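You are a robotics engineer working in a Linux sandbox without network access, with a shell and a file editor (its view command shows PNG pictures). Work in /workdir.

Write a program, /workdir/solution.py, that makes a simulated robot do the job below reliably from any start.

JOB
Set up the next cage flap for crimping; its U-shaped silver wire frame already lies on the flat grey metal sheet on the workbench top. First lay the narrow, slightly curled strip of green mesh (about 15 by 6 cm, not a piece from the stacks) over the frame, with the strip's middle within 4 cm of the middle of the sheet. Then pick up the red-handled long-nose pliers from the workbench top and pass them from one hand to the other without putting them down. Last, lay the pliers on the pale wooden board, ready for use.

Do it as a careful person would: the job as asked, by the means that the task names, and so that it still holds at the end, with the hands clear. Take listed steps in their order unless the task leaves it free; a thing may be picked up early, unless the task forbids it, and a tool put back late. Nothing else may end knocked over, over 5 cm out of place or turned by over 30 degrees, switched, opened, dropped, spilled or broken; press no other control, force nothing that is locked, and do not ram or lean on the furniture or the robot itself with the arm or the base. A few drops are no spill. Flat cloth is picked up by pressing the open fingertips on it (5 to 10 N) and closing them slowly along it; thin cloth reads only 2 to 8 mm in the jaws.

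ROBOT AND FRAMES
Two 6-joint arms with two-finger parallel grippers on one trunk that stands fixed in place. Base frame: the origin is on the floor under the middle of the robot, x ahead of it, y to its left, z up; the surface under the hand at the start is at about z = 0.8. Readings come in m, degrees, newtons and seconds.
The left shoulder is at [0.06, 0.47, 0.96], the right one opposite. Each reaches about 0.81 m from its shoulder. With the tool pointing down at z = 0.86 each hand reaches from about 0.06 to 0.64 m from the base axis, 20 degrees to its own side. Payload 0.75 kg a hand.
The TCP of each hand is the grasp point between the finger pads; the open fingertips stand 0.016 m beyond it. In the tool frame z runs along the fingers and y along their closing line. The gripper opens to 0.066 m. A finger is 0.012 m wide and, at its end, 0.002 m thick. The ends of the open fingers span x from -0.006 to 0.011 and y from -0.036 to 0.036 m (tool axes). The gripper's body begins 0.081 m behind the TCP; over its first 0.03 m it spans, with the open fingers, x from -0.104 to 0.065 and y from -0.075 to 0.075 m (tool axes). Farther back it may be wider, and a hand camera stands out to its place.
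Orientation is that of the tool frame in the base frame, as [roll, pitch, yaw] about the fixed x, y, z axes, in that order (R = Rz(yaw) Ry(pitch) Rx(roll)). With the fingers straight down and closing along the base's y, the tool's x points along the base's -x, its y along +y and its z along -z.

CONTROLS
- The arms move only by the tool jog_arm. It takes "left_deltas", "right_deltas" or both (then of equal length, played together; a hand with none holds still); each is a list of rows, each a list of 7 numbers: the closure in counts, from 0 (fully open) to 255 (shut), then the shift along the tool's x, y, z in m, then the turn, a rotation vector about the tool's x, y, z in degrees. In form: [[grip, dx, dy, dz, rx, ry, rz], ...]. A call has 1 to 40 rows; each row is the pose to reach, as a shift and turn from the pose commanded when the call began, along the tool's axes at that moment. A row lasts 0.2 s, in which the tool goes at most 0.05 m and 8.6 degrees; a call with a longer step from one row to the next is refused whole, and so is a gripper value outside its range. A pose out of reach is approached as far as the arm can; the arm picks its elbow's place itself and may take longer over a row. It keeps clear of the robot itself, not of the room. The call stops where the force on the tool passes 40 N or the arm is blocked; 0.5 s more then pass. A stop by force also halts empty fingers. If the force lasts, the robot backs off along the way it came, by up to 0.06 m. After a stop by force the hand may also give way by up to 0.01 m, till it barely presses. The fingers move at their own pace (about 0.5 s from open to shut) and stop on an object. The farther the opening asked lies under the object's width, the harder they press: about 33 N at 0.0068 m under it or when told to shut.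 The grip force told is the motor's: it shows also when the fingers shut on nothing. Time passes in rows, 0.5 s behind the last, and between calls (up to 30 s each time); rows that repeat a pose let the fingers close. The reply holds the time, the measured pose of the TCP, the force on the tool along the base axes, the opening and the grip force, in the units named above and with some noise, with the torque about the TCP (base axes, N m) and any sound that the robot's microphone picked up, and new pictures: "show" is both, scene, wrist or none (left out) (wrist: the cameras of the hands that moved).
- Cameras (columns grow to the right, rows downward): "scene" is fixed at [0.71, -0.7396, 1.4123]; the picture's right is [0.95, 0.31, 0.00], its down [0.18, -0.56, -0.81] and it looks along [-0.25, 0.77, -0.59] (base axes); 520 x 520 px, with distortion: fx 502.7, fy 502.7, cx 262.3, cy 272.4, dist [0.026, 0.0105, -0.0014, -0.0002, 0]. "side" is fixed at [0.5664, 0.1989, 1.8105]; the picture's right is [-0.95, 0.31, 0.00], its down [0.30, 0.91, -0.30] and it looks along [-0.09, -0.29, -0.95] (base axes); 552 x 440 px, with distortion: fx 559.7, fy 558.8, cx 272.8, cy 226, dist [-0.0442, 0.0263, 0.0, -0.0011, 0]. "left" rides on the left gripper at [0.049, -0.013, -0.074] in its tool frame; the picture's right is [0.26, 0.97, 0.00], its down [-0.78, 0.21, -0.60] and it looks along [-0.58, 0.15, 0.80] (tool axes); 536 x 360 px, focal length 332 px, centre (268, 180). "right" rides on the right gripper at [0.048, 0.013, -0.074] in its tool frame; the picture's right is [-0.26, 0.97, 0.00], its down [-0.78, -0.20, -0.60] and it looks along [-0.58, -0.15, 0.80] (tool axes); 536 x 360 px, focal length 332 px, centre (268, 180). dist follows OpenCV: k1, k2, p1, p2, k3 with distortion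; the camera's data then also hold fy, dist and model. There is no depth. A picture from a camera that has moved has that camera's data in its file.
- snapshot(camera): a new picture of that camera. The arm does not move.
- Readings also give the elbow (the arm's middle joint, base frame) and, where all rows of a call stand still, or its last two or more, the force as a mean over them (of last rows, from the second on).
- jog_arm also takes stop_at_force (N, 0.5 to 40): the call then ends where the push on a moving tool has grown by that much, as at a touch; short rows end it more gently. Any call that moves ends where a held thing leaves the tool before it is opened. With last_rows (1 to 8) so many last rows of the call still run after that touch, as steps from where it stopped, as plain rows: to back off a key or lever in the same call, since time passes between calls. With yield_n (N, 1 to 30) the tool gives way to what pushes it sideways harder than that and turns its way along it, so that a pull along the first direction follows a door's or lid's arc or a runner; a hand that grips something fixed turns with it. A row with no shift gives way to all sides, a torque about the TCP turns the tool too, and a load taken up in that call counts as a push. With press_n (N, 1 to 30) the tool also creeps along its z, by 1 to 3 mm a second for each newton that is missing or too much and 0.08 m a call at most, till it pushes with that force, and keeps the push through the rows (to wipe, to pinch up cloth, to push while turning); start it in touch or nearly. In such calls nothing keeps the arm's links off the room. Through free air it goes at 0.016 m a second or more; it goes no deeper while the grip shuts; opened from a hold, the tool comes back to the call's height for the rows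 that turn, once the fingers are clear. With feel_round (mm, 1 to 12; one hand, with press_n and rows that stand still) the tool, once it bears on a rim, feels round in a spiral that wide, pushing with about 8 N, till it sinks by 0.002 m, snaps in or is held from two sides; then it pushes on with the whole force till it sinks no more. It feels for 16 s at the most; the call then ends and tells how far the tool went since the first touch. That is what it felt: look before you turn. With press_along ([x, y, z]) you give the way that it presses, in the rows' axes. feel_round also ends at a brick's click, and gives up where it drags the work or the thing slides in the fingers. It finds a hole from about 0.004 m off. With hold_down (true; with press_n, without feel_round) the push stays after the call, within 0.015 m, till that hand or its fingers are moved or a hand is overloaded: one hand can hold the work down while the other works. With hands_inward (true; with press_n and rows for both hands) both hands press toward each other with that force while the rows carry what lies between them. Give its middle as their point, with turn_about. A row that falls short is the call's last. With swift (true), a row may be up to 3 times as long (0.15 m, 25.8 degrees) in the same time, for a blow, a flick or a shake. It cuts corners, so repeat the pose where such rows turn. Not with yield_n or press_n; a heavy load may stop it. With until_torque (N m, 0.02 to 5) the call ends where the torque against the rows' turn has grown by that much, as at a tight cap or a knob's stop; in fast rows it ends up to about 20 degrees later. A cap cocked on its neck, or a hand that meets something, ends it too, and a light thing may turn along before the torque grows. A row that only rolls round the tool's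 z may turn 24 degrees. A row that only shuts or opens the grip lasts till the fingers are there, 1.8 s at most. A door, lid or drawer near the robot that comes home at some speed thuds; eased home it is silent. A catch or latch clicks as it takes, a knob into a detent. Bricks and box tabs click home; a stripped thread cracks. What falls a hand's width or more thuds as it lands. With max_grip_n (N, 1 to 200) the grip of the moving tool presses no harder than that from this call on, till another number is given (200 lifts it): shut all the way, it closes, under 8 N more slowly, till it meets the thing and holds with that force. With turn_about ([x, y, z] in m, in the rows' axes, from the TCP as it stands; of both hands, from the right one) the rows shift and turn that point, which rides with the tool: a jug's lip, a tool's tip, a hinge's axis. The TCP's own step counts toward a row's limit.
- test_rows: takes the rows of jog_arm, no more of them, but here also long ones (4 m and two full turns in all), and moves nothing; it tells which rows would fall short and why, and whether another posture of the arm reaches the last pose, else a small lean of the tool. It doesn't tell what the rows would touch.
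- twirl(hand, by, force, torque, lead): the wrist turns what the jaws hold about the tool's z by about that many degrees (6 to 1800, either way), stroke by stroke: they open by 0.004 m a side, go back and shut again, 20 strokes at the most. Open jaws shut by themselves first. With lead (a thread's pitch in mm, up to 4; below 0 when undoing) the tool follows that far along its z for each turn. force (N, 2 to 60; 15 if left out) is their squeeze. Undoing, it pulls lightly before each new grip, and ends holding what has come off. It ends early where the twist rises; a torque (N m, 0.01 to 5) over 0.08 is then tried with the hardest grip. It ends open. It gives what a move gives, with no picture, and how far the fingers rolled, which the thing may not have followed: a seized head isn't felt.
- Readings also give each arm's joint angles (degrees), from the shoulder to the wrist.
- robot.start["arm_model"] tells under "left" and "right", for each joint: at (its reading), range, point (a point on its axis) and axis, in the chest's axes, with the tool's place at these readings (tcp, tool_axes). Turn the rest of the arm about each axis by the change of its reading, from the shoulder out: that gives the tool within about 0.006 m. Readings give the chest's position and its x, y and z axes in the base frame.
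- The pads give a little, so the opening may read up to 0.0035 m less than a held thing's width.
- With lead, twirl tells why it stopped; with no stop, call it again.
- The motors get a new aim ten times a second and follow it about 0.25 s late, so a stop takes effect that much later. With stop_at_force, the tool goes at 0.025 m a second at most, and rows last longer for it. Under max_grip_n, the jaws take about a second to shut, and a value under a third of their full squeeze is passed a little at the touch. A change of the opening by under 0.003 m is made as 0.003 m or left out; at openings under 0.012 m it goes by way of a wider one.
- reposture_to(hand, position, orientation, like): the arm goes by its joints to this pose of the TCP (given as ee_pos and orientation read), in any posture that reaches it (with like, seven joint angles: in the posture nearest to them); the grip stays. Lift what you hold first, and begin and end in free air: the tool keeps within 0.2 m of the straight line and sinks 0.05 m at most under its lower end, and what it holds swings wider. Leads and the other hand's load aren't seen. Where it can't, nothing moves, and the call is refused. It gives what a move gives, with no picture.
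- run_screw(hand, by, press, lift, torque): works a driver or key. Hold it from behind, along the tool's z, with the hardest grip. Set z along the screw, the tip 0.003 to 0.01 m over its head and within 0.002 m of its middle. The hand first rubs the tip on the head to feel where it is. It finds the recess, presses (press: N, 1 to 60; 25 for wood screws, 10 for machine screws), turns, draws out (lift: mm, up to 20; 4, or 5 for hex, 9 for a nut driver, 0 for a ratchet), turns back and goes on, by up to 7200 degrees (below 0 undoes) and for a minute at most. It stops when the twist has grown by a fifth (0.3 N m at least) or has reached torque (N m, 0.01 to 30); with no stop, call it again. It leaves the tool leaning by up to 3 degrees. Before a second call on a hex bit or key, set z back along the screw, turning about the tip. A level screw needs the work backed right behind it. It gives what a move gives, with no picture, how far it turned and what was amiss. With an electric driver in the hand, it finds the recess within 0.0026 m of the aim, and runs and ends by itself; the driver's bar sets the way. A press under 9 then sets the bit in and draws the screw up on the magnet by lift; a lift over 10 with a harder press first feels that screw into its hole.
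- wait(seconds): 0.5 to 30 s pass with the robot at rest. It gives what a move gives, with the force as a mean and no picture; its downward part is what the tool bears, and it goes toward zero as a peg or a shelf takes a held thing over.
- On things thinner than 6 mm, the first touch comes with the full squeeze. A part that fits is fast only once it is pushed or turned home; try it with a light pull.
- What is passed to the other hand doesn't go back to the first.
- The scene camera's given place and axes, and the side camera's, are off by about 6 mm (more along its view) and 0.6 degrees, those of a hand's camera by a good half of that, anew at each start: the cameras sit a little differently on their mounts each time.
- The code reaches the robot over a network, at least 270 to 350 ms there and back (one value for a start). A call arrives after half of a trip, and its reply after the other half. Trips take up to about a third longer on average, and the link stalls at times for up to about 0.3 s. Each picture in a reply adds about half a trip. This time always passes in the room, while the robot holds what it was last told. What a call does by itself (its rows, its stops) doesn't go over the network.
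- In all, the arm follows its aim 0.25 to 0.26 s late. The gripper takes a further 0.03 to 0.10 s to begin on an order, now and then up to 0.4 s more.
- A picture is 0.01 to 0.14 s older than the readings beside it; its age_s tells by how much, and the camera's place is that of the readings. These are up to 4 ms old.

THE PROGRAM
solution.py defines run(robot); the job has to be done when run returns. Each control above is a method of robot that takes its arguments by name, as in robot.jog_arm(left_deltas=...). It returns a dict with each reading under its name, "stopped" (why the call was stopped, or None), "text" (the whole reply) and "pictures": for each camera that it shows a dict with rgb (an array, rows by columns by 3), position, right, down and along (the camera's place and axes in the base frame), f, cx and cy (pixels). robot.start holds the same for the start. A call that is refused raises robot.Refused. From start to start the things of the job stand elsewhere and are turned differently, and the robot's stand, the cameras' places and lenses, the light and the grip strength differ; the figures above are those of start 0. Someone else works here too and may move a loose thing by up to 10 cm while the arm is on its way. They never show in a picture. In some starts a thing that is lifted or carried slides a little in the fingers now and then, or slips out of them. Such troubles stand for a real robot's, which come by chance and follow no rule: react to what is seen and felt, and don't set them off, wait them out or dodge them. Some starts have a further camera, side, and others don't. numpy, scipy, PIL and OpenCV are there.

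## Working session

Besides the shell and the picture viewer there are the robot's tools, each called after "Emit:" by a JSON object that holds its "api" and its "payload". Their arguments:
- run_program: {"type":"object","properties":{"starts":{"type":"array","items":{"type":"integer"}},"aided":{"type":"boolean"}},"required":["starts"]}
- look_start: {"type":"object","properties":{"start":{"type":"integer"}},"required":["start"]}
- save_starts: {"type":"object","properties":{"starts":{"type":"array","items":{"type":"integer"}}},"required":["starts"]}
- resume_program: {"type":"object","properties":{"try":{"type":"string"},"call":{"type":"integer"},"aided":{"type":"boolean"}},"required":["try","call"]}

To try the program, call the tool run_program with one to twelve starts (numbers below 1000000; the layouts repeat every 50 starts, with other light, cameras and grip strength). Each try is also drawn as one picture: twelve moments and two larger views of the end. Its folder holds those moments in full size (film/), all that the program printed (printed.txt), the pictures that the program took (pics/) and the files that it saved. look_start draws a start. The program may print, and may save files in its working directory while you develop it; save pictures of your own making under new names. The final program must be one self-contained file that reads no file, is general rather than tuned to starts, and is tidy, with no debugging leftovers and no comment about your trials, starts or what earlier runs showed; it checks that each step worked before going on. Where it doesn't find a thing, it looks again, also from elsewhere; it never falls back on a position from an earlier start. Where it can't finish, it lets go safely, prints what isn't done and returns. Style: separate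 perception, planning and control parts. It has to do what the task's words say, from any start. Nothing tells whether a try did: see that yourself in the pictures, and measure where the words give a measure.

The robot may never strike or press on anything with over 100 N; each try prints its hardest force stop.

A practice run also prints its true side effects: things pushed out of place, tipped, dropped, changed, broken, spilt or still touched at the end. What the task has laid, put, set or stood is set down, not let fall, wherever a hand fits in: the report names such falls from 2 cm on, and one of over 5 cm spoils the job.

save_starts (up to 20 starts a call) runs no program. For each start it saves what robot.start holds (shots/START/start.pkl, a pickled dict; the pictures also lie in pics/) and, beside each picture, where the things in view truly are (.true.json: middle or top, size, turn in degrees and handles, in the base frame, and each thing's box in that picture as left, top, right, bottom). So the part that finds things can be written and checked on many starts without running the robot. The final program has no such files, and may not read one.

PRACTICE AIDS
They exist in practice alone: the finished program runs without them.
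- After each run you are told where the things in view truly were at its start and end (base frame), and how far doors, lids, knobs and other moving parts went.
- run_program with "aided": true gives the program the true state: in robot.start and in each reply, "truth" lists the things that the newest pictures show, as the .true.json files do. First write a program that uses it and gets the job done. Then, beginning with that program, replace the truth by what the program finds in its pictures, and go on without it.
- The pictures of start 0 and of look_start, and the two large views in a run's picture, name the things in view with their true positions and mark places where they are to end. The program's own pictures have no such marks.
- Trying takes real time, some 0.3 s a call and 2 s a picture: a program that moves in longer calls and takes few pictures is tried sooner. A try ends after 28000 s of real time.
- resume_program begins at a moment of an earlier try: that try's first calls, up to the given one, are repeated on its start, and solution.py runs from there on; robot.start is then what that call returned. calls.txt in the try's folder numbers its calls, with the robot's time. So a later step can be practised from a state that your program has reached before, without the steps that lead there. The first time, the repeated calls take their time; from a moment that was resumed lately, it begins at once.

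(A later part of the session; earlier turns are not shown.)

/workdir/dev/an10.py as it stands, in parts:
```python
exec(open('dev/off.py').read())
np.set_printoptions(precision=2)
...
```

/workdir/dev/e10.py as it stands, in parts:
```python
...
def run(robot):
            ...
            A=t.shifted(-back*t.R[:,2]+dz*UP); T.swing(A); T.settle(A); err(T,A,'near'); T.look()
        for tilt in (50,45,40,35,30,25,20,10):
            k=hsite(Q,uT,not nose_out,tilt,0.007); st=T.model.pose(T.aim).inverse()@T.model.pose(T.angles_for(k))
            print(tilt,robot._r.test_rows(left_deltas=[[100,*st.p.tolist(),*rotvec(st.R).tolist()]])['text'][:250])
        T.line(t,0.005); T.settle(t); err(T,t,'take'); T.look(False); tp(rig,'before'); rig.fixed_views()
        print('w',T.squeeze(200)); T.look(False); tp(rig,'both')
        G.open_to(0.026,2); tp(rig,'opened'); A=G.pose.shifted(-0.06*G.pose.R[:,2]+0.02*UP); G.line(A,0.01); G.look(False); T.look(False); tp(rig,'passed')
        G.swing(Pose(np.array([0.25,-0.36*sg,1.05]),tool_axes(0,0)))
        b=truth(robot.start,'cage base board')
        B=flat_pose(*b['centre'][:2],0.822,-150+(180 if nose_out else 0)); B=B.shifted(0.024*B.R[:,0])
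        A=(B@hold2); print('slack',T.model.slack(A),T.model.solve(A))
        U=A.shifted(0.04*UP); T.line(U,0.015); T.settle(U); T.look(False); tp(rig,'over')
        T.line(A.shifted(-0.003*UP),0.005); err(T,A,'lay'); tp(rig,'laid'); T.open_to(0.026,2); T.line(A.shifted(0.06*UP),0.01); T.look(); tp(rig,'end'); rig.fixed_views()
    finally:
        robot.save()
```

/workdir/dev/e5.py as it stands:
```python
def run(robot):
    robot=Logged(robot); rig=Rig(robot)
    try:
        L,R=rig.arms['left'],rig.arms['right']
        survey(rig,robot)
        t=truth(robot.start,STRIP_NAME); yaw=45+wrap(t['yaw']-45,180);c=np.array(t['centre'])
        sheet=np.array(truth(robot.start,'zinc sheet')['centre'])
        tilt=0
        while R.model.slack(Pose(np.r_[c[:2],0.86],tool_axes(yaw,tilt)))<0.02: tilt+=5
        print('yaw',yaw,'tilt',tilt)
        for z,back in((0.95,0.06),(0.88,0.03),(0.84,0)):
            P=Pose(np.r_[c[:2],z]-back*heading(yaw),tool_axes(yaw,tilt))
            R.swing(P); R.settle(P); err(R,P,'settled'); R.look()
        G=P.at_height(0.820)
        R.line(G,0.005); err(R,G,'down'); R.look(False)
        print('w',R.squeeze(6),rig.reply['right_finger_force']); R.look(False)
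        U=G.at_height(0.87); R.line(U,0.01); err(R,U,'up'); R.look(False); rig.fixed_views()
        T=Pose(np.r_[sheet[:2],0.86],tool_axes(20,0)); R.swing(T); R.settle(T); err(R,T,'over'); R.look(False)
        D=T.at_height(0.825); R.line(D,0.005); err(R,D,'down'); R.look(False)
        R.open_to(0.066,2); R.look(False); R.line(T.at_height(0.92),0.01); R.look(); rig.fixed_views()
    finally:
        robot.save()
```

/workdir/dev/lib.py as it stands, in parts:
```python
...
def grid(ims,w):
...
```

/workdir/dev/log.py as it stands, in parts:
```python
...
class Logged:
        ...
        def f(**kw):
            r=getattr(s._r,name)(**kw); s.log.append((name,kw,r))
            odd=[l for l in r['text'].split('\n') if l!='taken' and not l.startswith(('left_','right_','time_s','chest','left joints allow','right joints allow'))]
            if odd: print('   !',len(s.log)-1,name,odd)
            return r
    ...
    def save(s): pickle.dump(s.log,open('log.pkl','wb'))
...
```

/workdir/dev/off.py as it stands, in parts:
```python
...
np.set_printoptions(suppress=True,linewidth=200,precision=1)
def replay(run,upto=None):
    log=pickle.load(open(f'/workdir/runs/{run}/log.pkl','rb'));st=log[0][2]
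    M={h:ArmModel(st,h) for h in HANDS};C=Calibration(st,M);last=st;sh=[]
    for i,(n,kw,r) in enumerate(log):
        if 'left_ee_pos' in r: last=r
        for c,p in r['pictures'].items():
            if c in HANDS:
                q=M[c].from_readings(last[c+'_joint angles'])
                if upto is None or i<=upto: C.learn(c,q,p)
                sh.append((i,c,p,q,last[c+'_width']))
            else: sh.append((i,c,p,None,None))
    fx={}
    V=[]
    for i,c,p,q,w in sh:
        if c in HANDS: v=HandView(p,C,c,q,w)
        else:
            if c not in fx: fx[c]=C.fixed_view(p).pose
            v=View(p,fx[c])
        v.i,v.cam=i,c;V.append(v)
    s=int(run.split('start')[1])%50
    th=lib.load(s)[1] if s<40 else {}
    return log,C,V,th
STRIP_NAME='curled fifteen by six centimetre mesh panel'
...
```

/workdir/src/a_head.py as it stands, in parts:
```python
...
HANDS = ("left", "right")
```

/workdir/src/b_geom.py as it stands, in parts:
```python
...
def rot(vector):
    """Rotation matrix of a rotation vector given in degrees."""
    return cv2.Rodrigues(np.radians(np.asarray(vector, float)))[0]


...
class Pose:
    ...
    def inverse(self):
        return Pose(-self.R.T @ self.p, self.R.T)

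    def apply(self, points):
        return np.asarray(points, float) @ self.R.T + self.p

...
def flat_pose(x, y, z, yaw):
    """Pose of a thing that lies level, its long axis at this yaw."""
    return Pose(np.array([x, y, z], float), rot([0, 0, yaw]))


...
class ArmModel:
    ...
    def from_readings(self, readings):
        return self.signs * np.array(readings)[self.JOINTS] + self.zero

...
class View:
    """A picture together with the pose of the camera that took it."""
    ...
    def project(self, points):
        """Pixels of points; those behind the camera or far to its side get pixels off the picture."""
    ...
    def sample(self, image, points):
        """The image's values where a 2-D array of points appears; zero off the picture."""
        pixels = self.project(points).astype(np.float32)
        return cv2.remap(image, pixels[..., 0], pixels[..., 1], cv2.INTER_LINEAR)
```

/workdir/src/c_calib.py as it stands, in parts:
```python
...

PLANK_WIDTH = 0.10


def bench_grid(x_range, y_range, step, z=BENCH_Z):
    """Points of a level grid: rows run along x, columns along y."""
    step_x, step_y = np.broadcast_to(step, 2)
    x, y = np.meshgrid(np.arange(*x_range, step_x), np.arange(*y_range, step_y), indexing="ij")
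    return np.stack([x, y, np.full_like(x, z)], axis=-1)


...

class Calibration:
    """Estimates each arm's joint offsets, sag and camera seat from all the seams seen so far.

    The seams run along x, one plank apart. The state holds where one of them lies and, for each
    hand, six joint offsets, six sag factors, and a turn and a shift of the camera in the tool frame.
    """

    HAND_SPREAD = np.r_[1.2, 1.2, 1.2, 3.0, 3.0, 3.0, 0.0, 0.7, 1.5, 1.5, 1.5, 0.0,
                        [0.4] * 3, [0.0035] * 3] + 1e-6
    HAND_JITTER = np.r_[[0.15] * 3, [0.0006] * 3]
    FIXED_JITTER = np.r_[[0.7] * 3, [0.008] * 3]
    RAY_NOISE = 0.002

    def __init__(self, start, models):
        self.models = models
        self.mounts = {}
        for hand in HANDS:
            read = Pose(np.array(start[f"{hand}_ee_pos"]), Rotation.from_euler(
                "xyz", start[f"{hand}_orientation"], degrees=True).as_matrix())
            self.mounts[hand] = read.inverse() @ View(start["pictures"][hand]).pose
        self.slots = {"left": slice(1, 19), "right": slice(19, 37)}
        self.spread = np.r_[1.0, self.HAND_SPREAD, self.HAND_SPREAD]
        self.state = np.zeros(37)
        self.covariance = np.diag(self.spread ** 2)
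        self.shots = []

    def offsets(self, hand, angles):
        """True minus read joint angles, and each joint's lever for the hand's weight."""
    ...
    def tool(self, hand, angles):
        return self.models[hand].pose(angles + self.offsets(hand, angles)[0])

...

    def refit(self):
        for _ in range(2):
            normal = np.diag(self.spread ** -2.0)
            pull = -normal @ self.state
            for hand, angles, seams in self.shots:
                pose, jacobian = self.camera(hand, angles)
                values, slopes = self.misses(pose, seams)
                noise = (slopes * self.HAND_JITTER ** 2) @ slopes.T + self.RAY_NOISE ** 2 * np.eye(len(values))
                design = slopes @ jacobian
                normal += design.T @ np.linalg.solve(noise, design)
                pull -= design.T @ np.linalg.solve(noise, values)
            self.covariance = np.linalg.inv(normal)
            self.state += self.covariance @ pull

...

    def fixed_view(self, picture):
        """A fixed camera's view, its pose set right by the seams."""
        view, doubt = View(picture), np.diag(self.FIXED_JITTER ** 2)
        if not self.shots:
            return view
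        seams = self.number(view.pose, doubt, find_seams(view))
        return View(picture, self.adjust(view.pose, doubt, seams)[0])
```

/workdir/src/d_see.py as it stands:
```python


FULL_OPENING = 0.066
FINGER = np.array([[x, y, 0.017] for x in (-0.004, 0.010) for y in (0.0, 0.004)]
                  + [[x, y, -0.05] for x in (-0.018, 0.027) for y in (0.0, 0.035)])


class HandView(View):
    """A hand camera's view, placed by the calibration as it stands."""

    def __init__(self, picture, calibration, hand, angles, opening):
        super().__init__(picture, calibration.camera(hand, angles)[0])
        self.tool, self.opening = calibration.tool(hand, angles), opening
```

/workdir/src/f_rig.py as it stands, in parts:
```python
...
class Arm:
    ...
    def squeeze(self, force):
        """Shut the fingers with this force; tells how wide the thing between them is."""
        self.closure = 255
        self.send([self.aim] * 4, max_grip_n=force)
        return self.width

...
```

```bash
cd /workdir; python3 - <<'E'
s=open('src/c_calib.py').read()
s=s.replace('''class Calibration:
    """Estimates each arm's joint offsets, sag and camera seat from all the seams seen so far.
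''','''def tip_outline(side):
    """Outline of a fully open finger's end in the tool frame; side is the sign of its y."""
    return TIP_OUTLINE * [1, side, 1]


def find_tip(shade, outline):
    """By how many pixels a fingertip lies off its expected outline, in a picture of log brightness."""
    reach, total = 28, 0.0
    shifts = np.mgrid[-reach:reach:0.5, -reach:reach:0.5].astype(np.float32)
    for a, b in zip(outline[:-1], outline[1:]):
        normal = np.array([b[1] - a[1], a[0] - b[0]]) / np.linalg.norm(b - a)
        normal *= np.sign(normal @ (a + b - 2 * outline.mean(axis=0)))
        edge = sum(side * cv2.remap(shade, shifts[1] + np.float32(u), shifts[0] + np.float32(v), cv2.INTER_LINEAR)
                   for side in (1, -1) for u, v in np.linspace(a, b, 10)[1:-1] + 1.2 * side * normal)
        total = total + np.sqrt(np.maximum(edge / 8, 0))
    row, column = np.unravel_index(np.argmax(total), total.shape)
    return shifts[::-1, row, column] if total[row, column] > 1.2 else None


class Calibration:
    """Estimates each arm's joint offsets, sag and camera seat from the seams and the fingertips.
''')
s=s.replace('''PLANK_WIDTH = 0.10
''','''PLANK_WIDTH = 0.10
FULL_OPENING = 0.066
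TIP_OUTLINE = np.array([[0.0117, 0.0334, 0.0075], [0.0088, 0.033, 0.016], [-0.0015, 0.033, 0.016],
                        [-0.0031, 0.033, 0.0055]])
''')
s=s.replace('''    RAY_NOISE = 0.002
''','''    RAY_NOISE = 0.002
    TIP_NOISE = 0.8
''')
s=s.replace('''        self.shots = []

''','''        self.shots, self.tips = [], []

''')
s=s.replace('''            self.covariance = np.linalg.inv(normal)
''','''            for hand, picture, point, pixel in self.tips:
                miss, design = self.tip_miss(hand, picture, point, pixel)
                normal += design.T @ design / self.TIP_NOISE ** 2
                pull -= design.T @ miss / self.TIP_NOISE ** 2
            self.covariance = np.linalg.inv(normal)
''')
s=s.replace('''    def refit(self):
''','''    def tip_miss(self, hand, picture, point, pixel):
        """By how much a point of the tool misses its pixel, and how that depends on the state."""
        mount, design = self.mount(hand), np.zeros((2, len(self.state)))
        miss = View(picture, mount).project(point) - pixel
        for k, step in enumerate(1e-5 * np.eye(6)):
            moved = View(picture, Pose(mount.p + step[3:], rot(step[:3]) @ mount.R))
            design[:, self.slots[hand].start + 12 + k] = (moved.project(point) - pixel - miss) / 1e-5
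        return miss, design

    def refit(self):
''')
s=s.replace('''    def fixed_view(self, picture):
''','''    def learn_tips(self, hand, pictures):
        """Take in where the open fingertips are; the mean of several pictures blurs all else away."""
        shade = np.mean([np.log(p["rgb"].mean(axis=2, dtype=np.float32) + 8) for p in pictures], axis=0)
        shade = cv2.GaussianBlur(shade, (0, 0), 0.8)
        for _ in range(2):
            view = View(pictures[0], self.mount(hand))
            self.tips = [tip for tip in self.tips if tip[0] != hand]
            for side in (1, -1):
                shift = find_tip(shade, view.project(tip_outline(side)))
                middle = tip_outline(side)[1:3].mean(axis=0)
                if shift is not None:
                    self.tips.append((hand, pictures[0], middle, view.project(middle) + shift))
            self.refit()

    def fixed_view(self, picture):
''')
open('src/c_calib.py','w').write(s)
s=open('src/d_see.py').read().replace("FULL_OPENING = 0.066\n","");open('src/d_see.py','w').write(s)
s=open('dev/off.py').read()
s=s.replace("def replay(run,upto=None):","def replay(run,upto=None,tips=True):").replace("    fx={}\n","    if tips:\n        for h in HANDS: C.learn_tips(h,[p for i,c,p,q,w in sh if c==h and i<=24])\n    fx={}\n")
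open('dev/off.py','w').write(s)
E
cat > dev/an11.py <<'E'
exec(open('dev/off.py').read())
np.set_printoptions(precision=2)
base=TIP_OUTLINE.copy()
for run in ('011_start8','014_start21','016_start16'):
    log,C,V,th=replay(run,24,False); s0=C.state.copy()
    Q=[C.models['right'].from_readings(r['right_joint angles']) for n,kw,r in log if ('max_grip_n' in kw)]
    if not Q: Q=[C.models['right'].from_readings(log[v.i-1][2]['right_joint angles']) for v in V if v.i>24][:3]
    def rep(tag):
        z=np.array([C.tool('right',q).apply([0.010,0,0.016])[2]-0.8 for q in Q])*1e3
        print(run,tag,'touch %.2f +- %.2f'%(z.mean(),z.std()),C.state[C.slots['right']][12:]*[1,1,1,1e3,1e3,1e3],C.state[C.slots['left']][12:]*[1,1,1,1e3,1e3,1e3],len(C.tips))
    rep('seams')
    for dz,dy in((0,0),(-3.5,0),(0,1)):
        TIP_OUTLINE[:]=base+[0,dy*1e-3,dz*1e-3]; t=time.time()
        for h in HANDS: C.learn_tips(h,[v.picture for v in V if v.cam==h and v.i<=24])
        rep(f'{dz} {dy}')
    TIP_OUTLINE[:]=base; print(time.time()-t)
E
python3 dev/an11.py
```

```text
011_start8 seams touch 0.22 +- 0.27 [-0.18  0.02  0.02  1.07 -2.01 -1.8 ] [ 0.33  0.05  0.    6.    1.3  -4.72] 0
011_start8 0 0 touch 1.47 +- 0.29 [-0.18 -0.02  0.12  1.74 -2.46 -0.5 ] [ 0.35  0.04 -0.22  6.19  0.95 -6.3 ] 4
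011_start8 -3.5 0 touch -1.15 +- 0.17 [-0.22  0.    0.08  1.74 -2.54 -3.99] [ 0.38  0.04 -0.19  6.04  1.07 -9.42] 4
011_start8 0 1 touch -0.21 +- 0.16 [-0.17 -0.11  0.07  3.24 -2.23 -3.07] [ 0.35  0.02 -0.27  7.18  0.59 -8.48] 4
0.13083148002624512
014_start21 seams touch -0.39 +- 1.00 [-0.17 -0.05  0.06 -0.33 -1.98 -1.19] [ 0.14  0.16  0.06  4.46 -0.05 -2.89] 0
014_start21 0 0 touch 1.96 +- 0.94 [-0.15 -0.05 -0.04 -0.63 -2.05  1.19] [ 0.14  0.15 -0.18  4.19 -1.24 -3.29] 4
014_start21 -3.5 0 touch -1.06 +- 1.03 [-0.2  -0.02  0.   -0.73 -2.1  -2.06] [ 0.17  0.15 -0.19  4.06 -1.21 -6.47] 4
014_start21 0 1 touch -0.30 +- 1.03 [-0.16 -0.12  0.05  0.6  -1.7  -1.26] [ 0.14  0.12 -0.16  5.24 -1.53 -5.52] 4
0.13423800468444824
016_start16 seams touch 1.22 +- 0.59 [-0.16 -0.26  0.03 -3.73 -2.06  5.77] [-0.08 -0.12  0.01  6.34 -0.1   2.17] 0
016_start16 0 0 touch 2.61 +- 0.51 [-0.15 -0.25  0.05 -3.91 -2.16  7.03] [-0.07 -0.13 -0.28  5.75 -2.41 -0.16] 4
016_start16 -3.5 0 touch -0.50 +- 0.97 [-0.21 -0.24  0.05 -3.93 -2.31  3.63] [-0.05 -0.13 -0.3   5.62 -2.33 -3.44] 4
016_start16 0 1 touch 0.67 +- 0.81 [-0.16 -0.31  0.02 -2.8  -1.91  4.77] [-0.08 -0.16 -0.26  6.95 -2.78 -2.48] 4
0.12295794486999512
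```

```bash
cd /workdir; python3 - <<'E'
s=open('src/c_calib.py').read()
a=s.index('TIP_OUTLINE = np'); b=s.index('\n\n',a)
s=s[:a]+'''TIP_OUTLINE = np.array([[0.0107, 0.0344, 0.0073], [0.0078, 0.034, 0.016], [-0.0028, 0.034, 0.016],
                        [-0.0045, 0.034, 0.0052]])'''+s[b:]
open('src/c_calib.py','w').write(s)
E
cat > dev/an12.py <<'E'
exec(open('dev/off.py').read())
np.set_printoptions(precision=2)
def inrect(t,g,m):
    P=flat_pose(*t['centre'],t['yaw']).inverse().apply(g); return (abs(P[...,0])<t['size'][0]/2+m)&(abs(P[...,1])<t['size'][1]/2+m)
for run in ('007_start0','007_start13','012_start16'):
    log,C,V,th=replay(run,24)
    g=bench_grid((0.28,0.75),(-0.4,0.4),0.003); sh=inrect(th['zinc sheet'],g,-0.01); bd=inrect(th['cage base board'],g,-0.02); be=~inrect(th['zinc sheet'],g,0.02)&~inrect(th['cage base board'],g,0.02)
    for v in V:
        if v.i>24 or (v.i==0 and v.cam not in HANDS): continue
        m=np.ones(v.rgb.shape[:2],np.float32)
        if v.cam in HANDS:
            for s in(1,-1): cv2.fillConvexPoly(m,cv2.convexHull(np.round(v.project(v.tool.apply((FINGER+[0,0.033,0])*[1,s,1]))).astype(np.int32)),0)
        ok=v.sample(m,g)>0.99; l=np.log(v.sample(v.rgb,g).astype(np.float32)+8); f=np.stack([l[...,1],l[...,0]-l[...,1],l[...,1]-l[...,2]],-1)
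        print(run[4:],v.i,v.cam[:2],*[np.median(f[ok&k],0) if (ok&k).sum()>100 else '[      -       ]' for k in(be,sh,bd)])
E
python3 dev/an12.py
```

```text
start0 0 ri [4.62 0.21 0.18] [ 4.44 -0.02  0.04] [      -       ]
start0 0 le [4.51 0.25 0.19] [      -       ] [5.33 0.13 0.17]
start0 3 ri [4.56 0.21 0.18] [ 4.51 -0.02  0.04] [      -       ]
start0 6 le [4.49 0.26 0.2 ] [4.47 0.01 0.04] [5.34 0.12 0.17]
start0 8 le [4.53 0.24 0.17] [      -       ] [5.32 0.13 0.17]
start0 10 le [4.32 0.24 0.19] [      -       ] [      -       ]
start0 12 le [4.52 0.25 0.19] [      -       ] [5.35 0.13 0.17]
start0 14 le [4.56 0.24 0.18] [      -       ] [5.14 0.14 0.21]
start0 15 sc [4.84 0.18 0.14] [5.05 0.01 0.04] [5.2  0.13 0.21]
start0 16 si [4.61 0.23 0.18] [4.61 0.   0.03] [5.09 0.12 0.18]
start0 18 ri [4.74 0.22 0.18] [ 4.5  -0.03  0.03] [      -       ]
start0 20 ri [4.81 0.19 0.16] [ 4.7  -0.02  0.03] [5.16 0.1  0.17]
start0 22 ri [4.44 0.22 0.2 ] [ 4.62 -0.02  0.03] [      -       ]
start0 24 ri [4.67 0.21 0.18] [      -       ] [      -       ]
start13 0 ri [4.53 0.22 0.2 ] [ 4.29 -0.01  0.07] [      -       ]
start13 0 le [4.47 0.22 0.19] [      -       ] [5.3  0.11 0.17]
start13 3 ri [4.68 0.21 0.2 ] [ 4.52 -0.01  0.06] [      -       ]
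start13 6 le [4.5  0.24 0.2 ] [4.48 0.   0.04] [5.08 0.12 0.2 ]
start13 8 le [4.58 0.22 0.16] [      -       ] [5.35 0.11 0.17]
start13 10 le [4.34 0.21 0.18] [      -       ] [      -       ]
start13 12 le [4.48 0.23 0.18] [      -       ] [5.27 0.12 0.18]
start13 14 le [4.53 0.23 0.19] [      -       ] [      -       ]
start13 15 sc [4.67 0.26 0.21] [4.57 0.03 0.06] [5.34 0.14 0.2 ]
start13 16 si [4.66 0.23 0.18] [4.63 0.03 0.07] [5.24 0.15 0.21]
start13 18 ri [4.84 0.22 0.21] [ 4.6  -0.03  0.05] [      -       ]
start13 20 ri [4.92 0.2  0.19] [ 4.74 -0.02  0.05] [5.47 0.08 0.19]
start13 22 ri [4.88 0.22 0.21] [ 4.7  -0.02  0.06] [      -       ]
start13 24 ri [4.72 0.22 0.2 ] [      -       ] [      -       ]
start16 0 ri [4.8  0.26 0.24] [4.5  0.03 0.1 ] [      -       ]
start16 0 le [4.68 0.25 0.24] [      -       ] [5.45 0.12 0.22]
start16 3 ri [4.88 0.26 0.25] [4.62 0.03 0.1 ] [      -       ]
start16 6 le [4.7  0.26 0.25] [4.65 0.02 0.1 ] [5.45 0.1  0.22]
start16 8 le [4.61 0.25 0.23] [      -       ] [5.3  0.12 0.22]
start16 10 le [4.42 0.25 0.25] [4.41 0.02 0.1 ] [      -       ]
start16 12 le [4.5  0.26 0.25] [      -       ] [5.25 0.13 0.23]
start16 14 le [4.62 0.26 0.24] [      -       ] [5.07 0.15 0.26]
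start16 15 sc [4.86 0.26 0.26] [4.8  0.03 0.11] [5.48 0.08 0.22]
start16 16 si [4.7  0.23 0.19] [4.7  0.03 0.08] [5.27 0.13 0.21]
start16 18 ri [4.98 0.26 0.24] [4.8  0.03 0.09] [      -       ]
start16 20 ri [5.02 0.22 0.2 ] [4.9  0.03 0.09] [5.48 0.09 0.21]
start16 22 ri [4.63 0.27 0.26] [4.8  0.03 0.09] [      -       ]
start16 24 ri [4.92 0.26 0.24] [      -       ] [      -       ]
```

```bash
cd /workdir; cat > dev/an13.py <<'E'
exec(open('dev/off.py').read())
def fmask(v):
    m=np.ones(v.rgb.shape[:2],np.float32)
    if v.cam in HANDS:
        for s in(1,-1): cv2.fillConvexPoly(m,cv2.convexHull(np.round(v.project(v.tool.apply((FINGER+[0,v.opening/2,0])*[1,s,1]))).astype(np.int32)),0)
    return m
def ridge(v):
    l=np.log(cv2.GaussianBlur(v.rgb.astype(np.float32),(0,0),0.6)+8); teal=l[...,1]-l[...,0]
    k=np.ones((7,7),np.uint8)
    t=teal-cv2.morphologyEx(teal,cv2.MORPH_OPEN,k); d=cv2.morphologyEx(l[...,0],cv2.MORPH_CLOSE,k)-l[...,0]
    return t,d,teal
run=sys.argv[1]
log,C,V,th=replay(run,24); t=th[STRIP_NAME]; c=t['centre']
g=bench_grid((c[0]-0.13,c[0]+0.13),(c[1]-0.13,c[1]+0.13),0.0012,0.81)[::-1,::-1]; rows=[[],[],[],[]]
for v in V:
    if v.i>24 or (v.i==0 and v.cam not in HANDS): continue
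    ok=v.sample(fmask(v),g)
    if ok[70:140,70:140].mean()<0.5: continue
    T,D,teal=ridge(v)
    rows[0].append(v.sample(v.rgb,g)); 
    for k,f in ((1,T*3),(2,D*2),(3,np.minimum(T*4,D*3))): rows[k].append(np.clip(v.sample(f,g)*ok*255,0,255).astype(np.uint8))
lib.save('m1.png',lib.grid(sum(rows,[]),len(rows[0])))
E
python3 dev/an13.py 007_start23
```

```text
(no output)
```

View /workdir/m1.png

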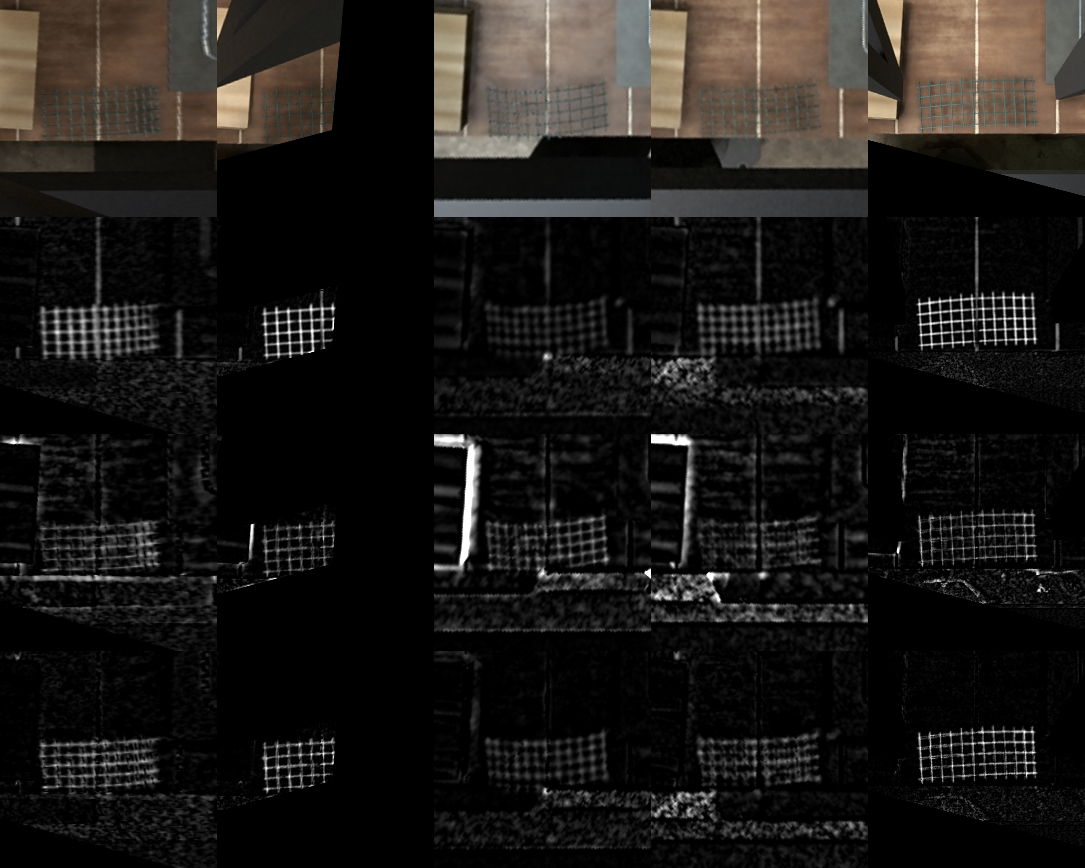

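```bash
cd /workdir; ls; ls src dev; wc -l src/* dev/*.py; cat src/a_head.py src/b_geom.py
```

```text
__pycache__
dev
dump.py
m1.png
m2.png
pics
runs
shots
solution.py
src
start0
dev:
an10.py
an11.py
an12.py
an13.py
an3.py
an4.py
an5.py
an6.py
an7.py
an8.py
an9.py
base.py
e1.py
e10.py
e11.py
e2.py
e3.py
e4.py
e5.py
e6.py
e7.py
e8.py
e9.py
lib.py
log.py
mk.sh
off.py
reach.py
seam.py
seams.py
sheet.py
tips.pkl

src:
a_head.py
b_geom.py
c_calib.py
d_see.py
f_rig.py
   16 src/a_head.py
  164 src/b_geom.py
  242 src/c_calib.py
   12 src/d_see.py
  168 src/f_rig.py
   19 dev/an10.py
   16 dev/an11.py
   14 dev/an12.py
   22 dev/an13.py
    8 dev/an3.py
   45 dev/an4.py
   22 dev/an5.py
   21 dev/an6.py
   18 dev/an7.py
   12 dev/an8.py
   30 dev/an9.py
   61 dev/base.py
   33 dev/e1.py
   43 dev/e10.py
   19 dev/e11.py
   15 dev/e2.py
   12 dev/e3.py
   21 dev/e4.py
   22 dev/e5.py
   46 dev/e6.py
   22 dev/e7.py
   18 dev/e8.py
   23 dev/e9.py
   34 dev/lib.py
   43 dev/log.py
   31 dev/off.py
   18 dev/reach.py
   18 dev/seam.py
   89 dev/seams.py
   10 dev/sheet.py
 1407 total
"""Set up the next cage flap: mesh strip onto the wire frame, pliers hand to hand and onto the board.

The file has four parts: geometry (arm and camera models), perception, planning and control.
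Lengths are in metres and angles in degrees, all in the robot's base frame.
"""
import itertools
from dataclasses import dataclass

import cv2
import numpy as np
from scipy.optimize import least_squares, minimize
from scipy.spatial.transform import Rotation

BENCH_Z = 0.80
UP = np.array([0.0, 0.0, 1.0])
HANDS = ("left", "right")


# ======================================================================================
# Geometry
# ======================================================================================

def rot(vector):
    """Rotation matrix of a rotation vector given in degrees."""
    return cv2.Rodrigues(np.radians(np.asarray(vector, float)))[0]


def rotvec(matrix):
    return Rotation.from_matrix(matrix).as_rotvec(degrees=True)


def wrap(angle, period=360.0):
    return (angle + period / 2) % period - period / 2


def heading(angle):
    """Level unit vector at this angle from the base's x."""
    return np.array([np.cos(np.radians(angle)), np.sin(np.radians(angle)), 0.0])


def bearing(vector):
    return float(np.degrees(np.arctan2(vector[1], vector[0])))


@dataclass(frozen=True)
class Pose:
    p: np.ndarray
    R: np.ndarray

    def __matmul__(self, other):
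        return Pose(self.p + self.R @ other.p, self.R @ other.R)

    def inverse(self):
        return Pose(-self.R.T @ self.p, self.R.T)

    def apply(self, points):
        return np.asarray(points, float) @ self.R.T + self.p

    def shifted(self, offset):
        return Pose(self.p + offset, self.R)

    def at_height(self, z):
        return Pose(np.array([self.p[0], self.p[1], z]), self.R)

    def toward(self, other, share):
        turn = rot(share * rotvec(other.R @ self.R.T))
        return Pose(self.p + share * (other.p - self.p), turn @ self.R)

    @property
    def yaw(self):
        return bearing(self.R[:, 0])


def flat_pose(x, y, z, yaw):
    """Pose of a thing that lies level, its long axis at this yaw."""
    return Pose(np.array([x, y, z], float), rot([0, 0, yaw]))


def tool_axes(yaw, tilt=0.0, roll=0.0):
    """Fingers down, then leaning by tilt toward the heading yaw; the camera is on the rear side."""
    return rot([0, 0, yaw]) @ rot([0, -tilt, 0]) @ rot([roll, 0, 0]) @ np.diag([-1.0, 1.0, -1.0])


class ArmModel:
    """Kinematics of one arm in the angles (heading, shoulder, elbow, roll, pitch, spin)."""

    JOINTS = [0, 1, 3, 4, 5, 6]
    AXES = np.eye(3)[[2, 1, 1, 0, 1, 0]]
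    FLANGE = np.array([[0.0, 0.0, 1.0], [0.0, 1.0, 0.0], [-1.0, 0.0, 0.0]])

    def __init__(self, start, hand):
        model = start["arm_model"][hand]
        chest = Pose(np.array(start["chest position"]), np.array(start["chest axes"]).T)
        shoulder, elbow, wrist = chest.apply(np.array(model["point"])[[1, 3, 5]])
        tool = chest @ Pose(np.array(model["tcp"]), np.array(model["tool_axes"]).T)
        self.shoulder = shoulder
        self.upper = np.linalg.norm(elbow - shoulder)
        self.fore = np.linalg.norm(wrist - elbow)
        self.hand = np.linalg.norm(tool.p - wrist)
        angles = self.solve(tool)
        given_axes = np.array(model["axis"])[self.JOINTS] @ chest.R.T
        self.signs = np.sign(np.sum(self.chain(angles)[1] * given_axes, axis=1))
        self.zero = angles - self.signs * np.array(model["at"])[self.JOINTS]
        ends = self.signs[:, None] * np.array(model["range"])[self.JOINTS] + self.zero[:, None]
        self.low, self.high = ends.min(axis=1), ends.max(axis=1)

    def from_readings(self, readings):
        return self.signs * np.array(readings)[self.JOINTS] + self.zero

    def to_readings(self, angles):
        readings = np.zeros(7)
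        readings[self.JOINTS] = (angles - self.zero) * self.signs
        return readings

    def chain(self, angles):
        """The tool's pose, and the direction of and a point on each joint's axis."""
        links = (0.0, self.upper, self.fore, 0.0, 0.0, self.hand)
        R, p, axes, points = np.eye(3), self.shoulder, [], []
        for axis, angle, link in zip(self.AXES, angles, links):
            axes.append(R @ axis)
            points.append(p)
            R = R @ rot(axis * angle)
            p = p + link * R[:, 0]
        return Pose(p, R @ self.FLANGE), np.array(axes), np.array(points)

    def pose(self, angles):
        return self.chain(angles)[0]

    def slack(self, pose):
        """How much farther the wrist could go from the shoulder than this pose asks."""
        wrist = pose.p - self.hand * pose.R[:, 2]
        return self.upper + self.fore - np.linalg.norm(wrist - self.shoulder)

    def solve(self, pose):
        """Elbow-up angles of a pose; of one out of reach, those of the arm stretched toward it."""
        w = pose.p - self.hand * pose.R[:, 2] - self.shoulder
        cosine = (w @ w - self.upper ** 2 - self.fore ** 2) / (2 * self.upper * self.fore)
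        elbow = np.arccos(np.clip(cosine, -1, 1))
        shoulder = -np.arctan2(w[2], np.hypot(w[0], w[1])) - np.arctan2(
            self.fore * np.sin(elbow), self.upper + self.fore * np.cos(elbow))
        arm = np.array([bearing(w), np.degrees(shoulder), np.degrees(elbow)])
        m = (rot([0, 0, arm[0]]) @ rot([0, arm[1] + arm[2], 0])).T @ pose.R @ self.FLANGE.T
        wrist = [np.arctan2(m[1, 0], -m[2, 0]), np.arccos(np.clip(m[0, 0], -1, 1)),
                 np.arctan2(m[0, 1], m[0, 2])]
        return np.r_[arm, np.degrees(wrist)]

    def in_range(self, angles, margin):
        return bool(np.all(angles > self.low + margin) and np.all(angles < self.high - margin))


class View:
    """A picture together with the pose of the camera that took it."""

    def __init__(self, picture, pose=None):
        self.picture = picture
        self.rgb = np.ascontiguousarray(picture["rgb"])
        self.focal = np.array([picture["f"], picture.get("fy", picture["f"])])
        self.centre = np.array([picture["cx"], picture["cy"]])
        self.dist = np.array(picture.get("dist", np.zeros(5)), float)
        if pose is None:
            u, _, vt = np.linalg.svd(np.array([picture[k] for k in ("right", "down", "along")]).T)
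            pose = Pose(np.array(picture["position"], float), u @ vt)
        self.pose = pose

    def project(self, points):
        """Pixels of points; those behind the camera or far to its side get pixels off the picture."""
        c = (np.asarray(points, float) - self.pose.p) @ self.pose.R
        depth = np.maximum(c[..., 2], 1e-4)
        x, y = np.clip(c[..., 0] / depth, -2, 2), np.clip(c[..., 1] / depth, -2, 2)
        k1, k2, p1, p2, k3 = self.dist
        r2 = np.minimum(x * x + y * y, 1.0)
        radial = 1 + r2 * (k1 + r2 * (k2 + r2 * k3))
        u = x * radial + 2 * p1 * x * y + p2 * (r2 + 2 * x * x)
        v = y * radial + p1 * (r2 + 2 * y * y) + 2 * p2 * x * y
        return np.stack([u, v], axis=-1) * self.focal + self.centre

    def sample(self, image, points):
        """The image's values where a 2-D array of points appears; zero off the picture."""
        pixels = self.project(points).astype(np.float32)
        return cv2.remap(image, pixels[..., 0], pixels[..., 1], cv2.INTER_LINEAR)
```

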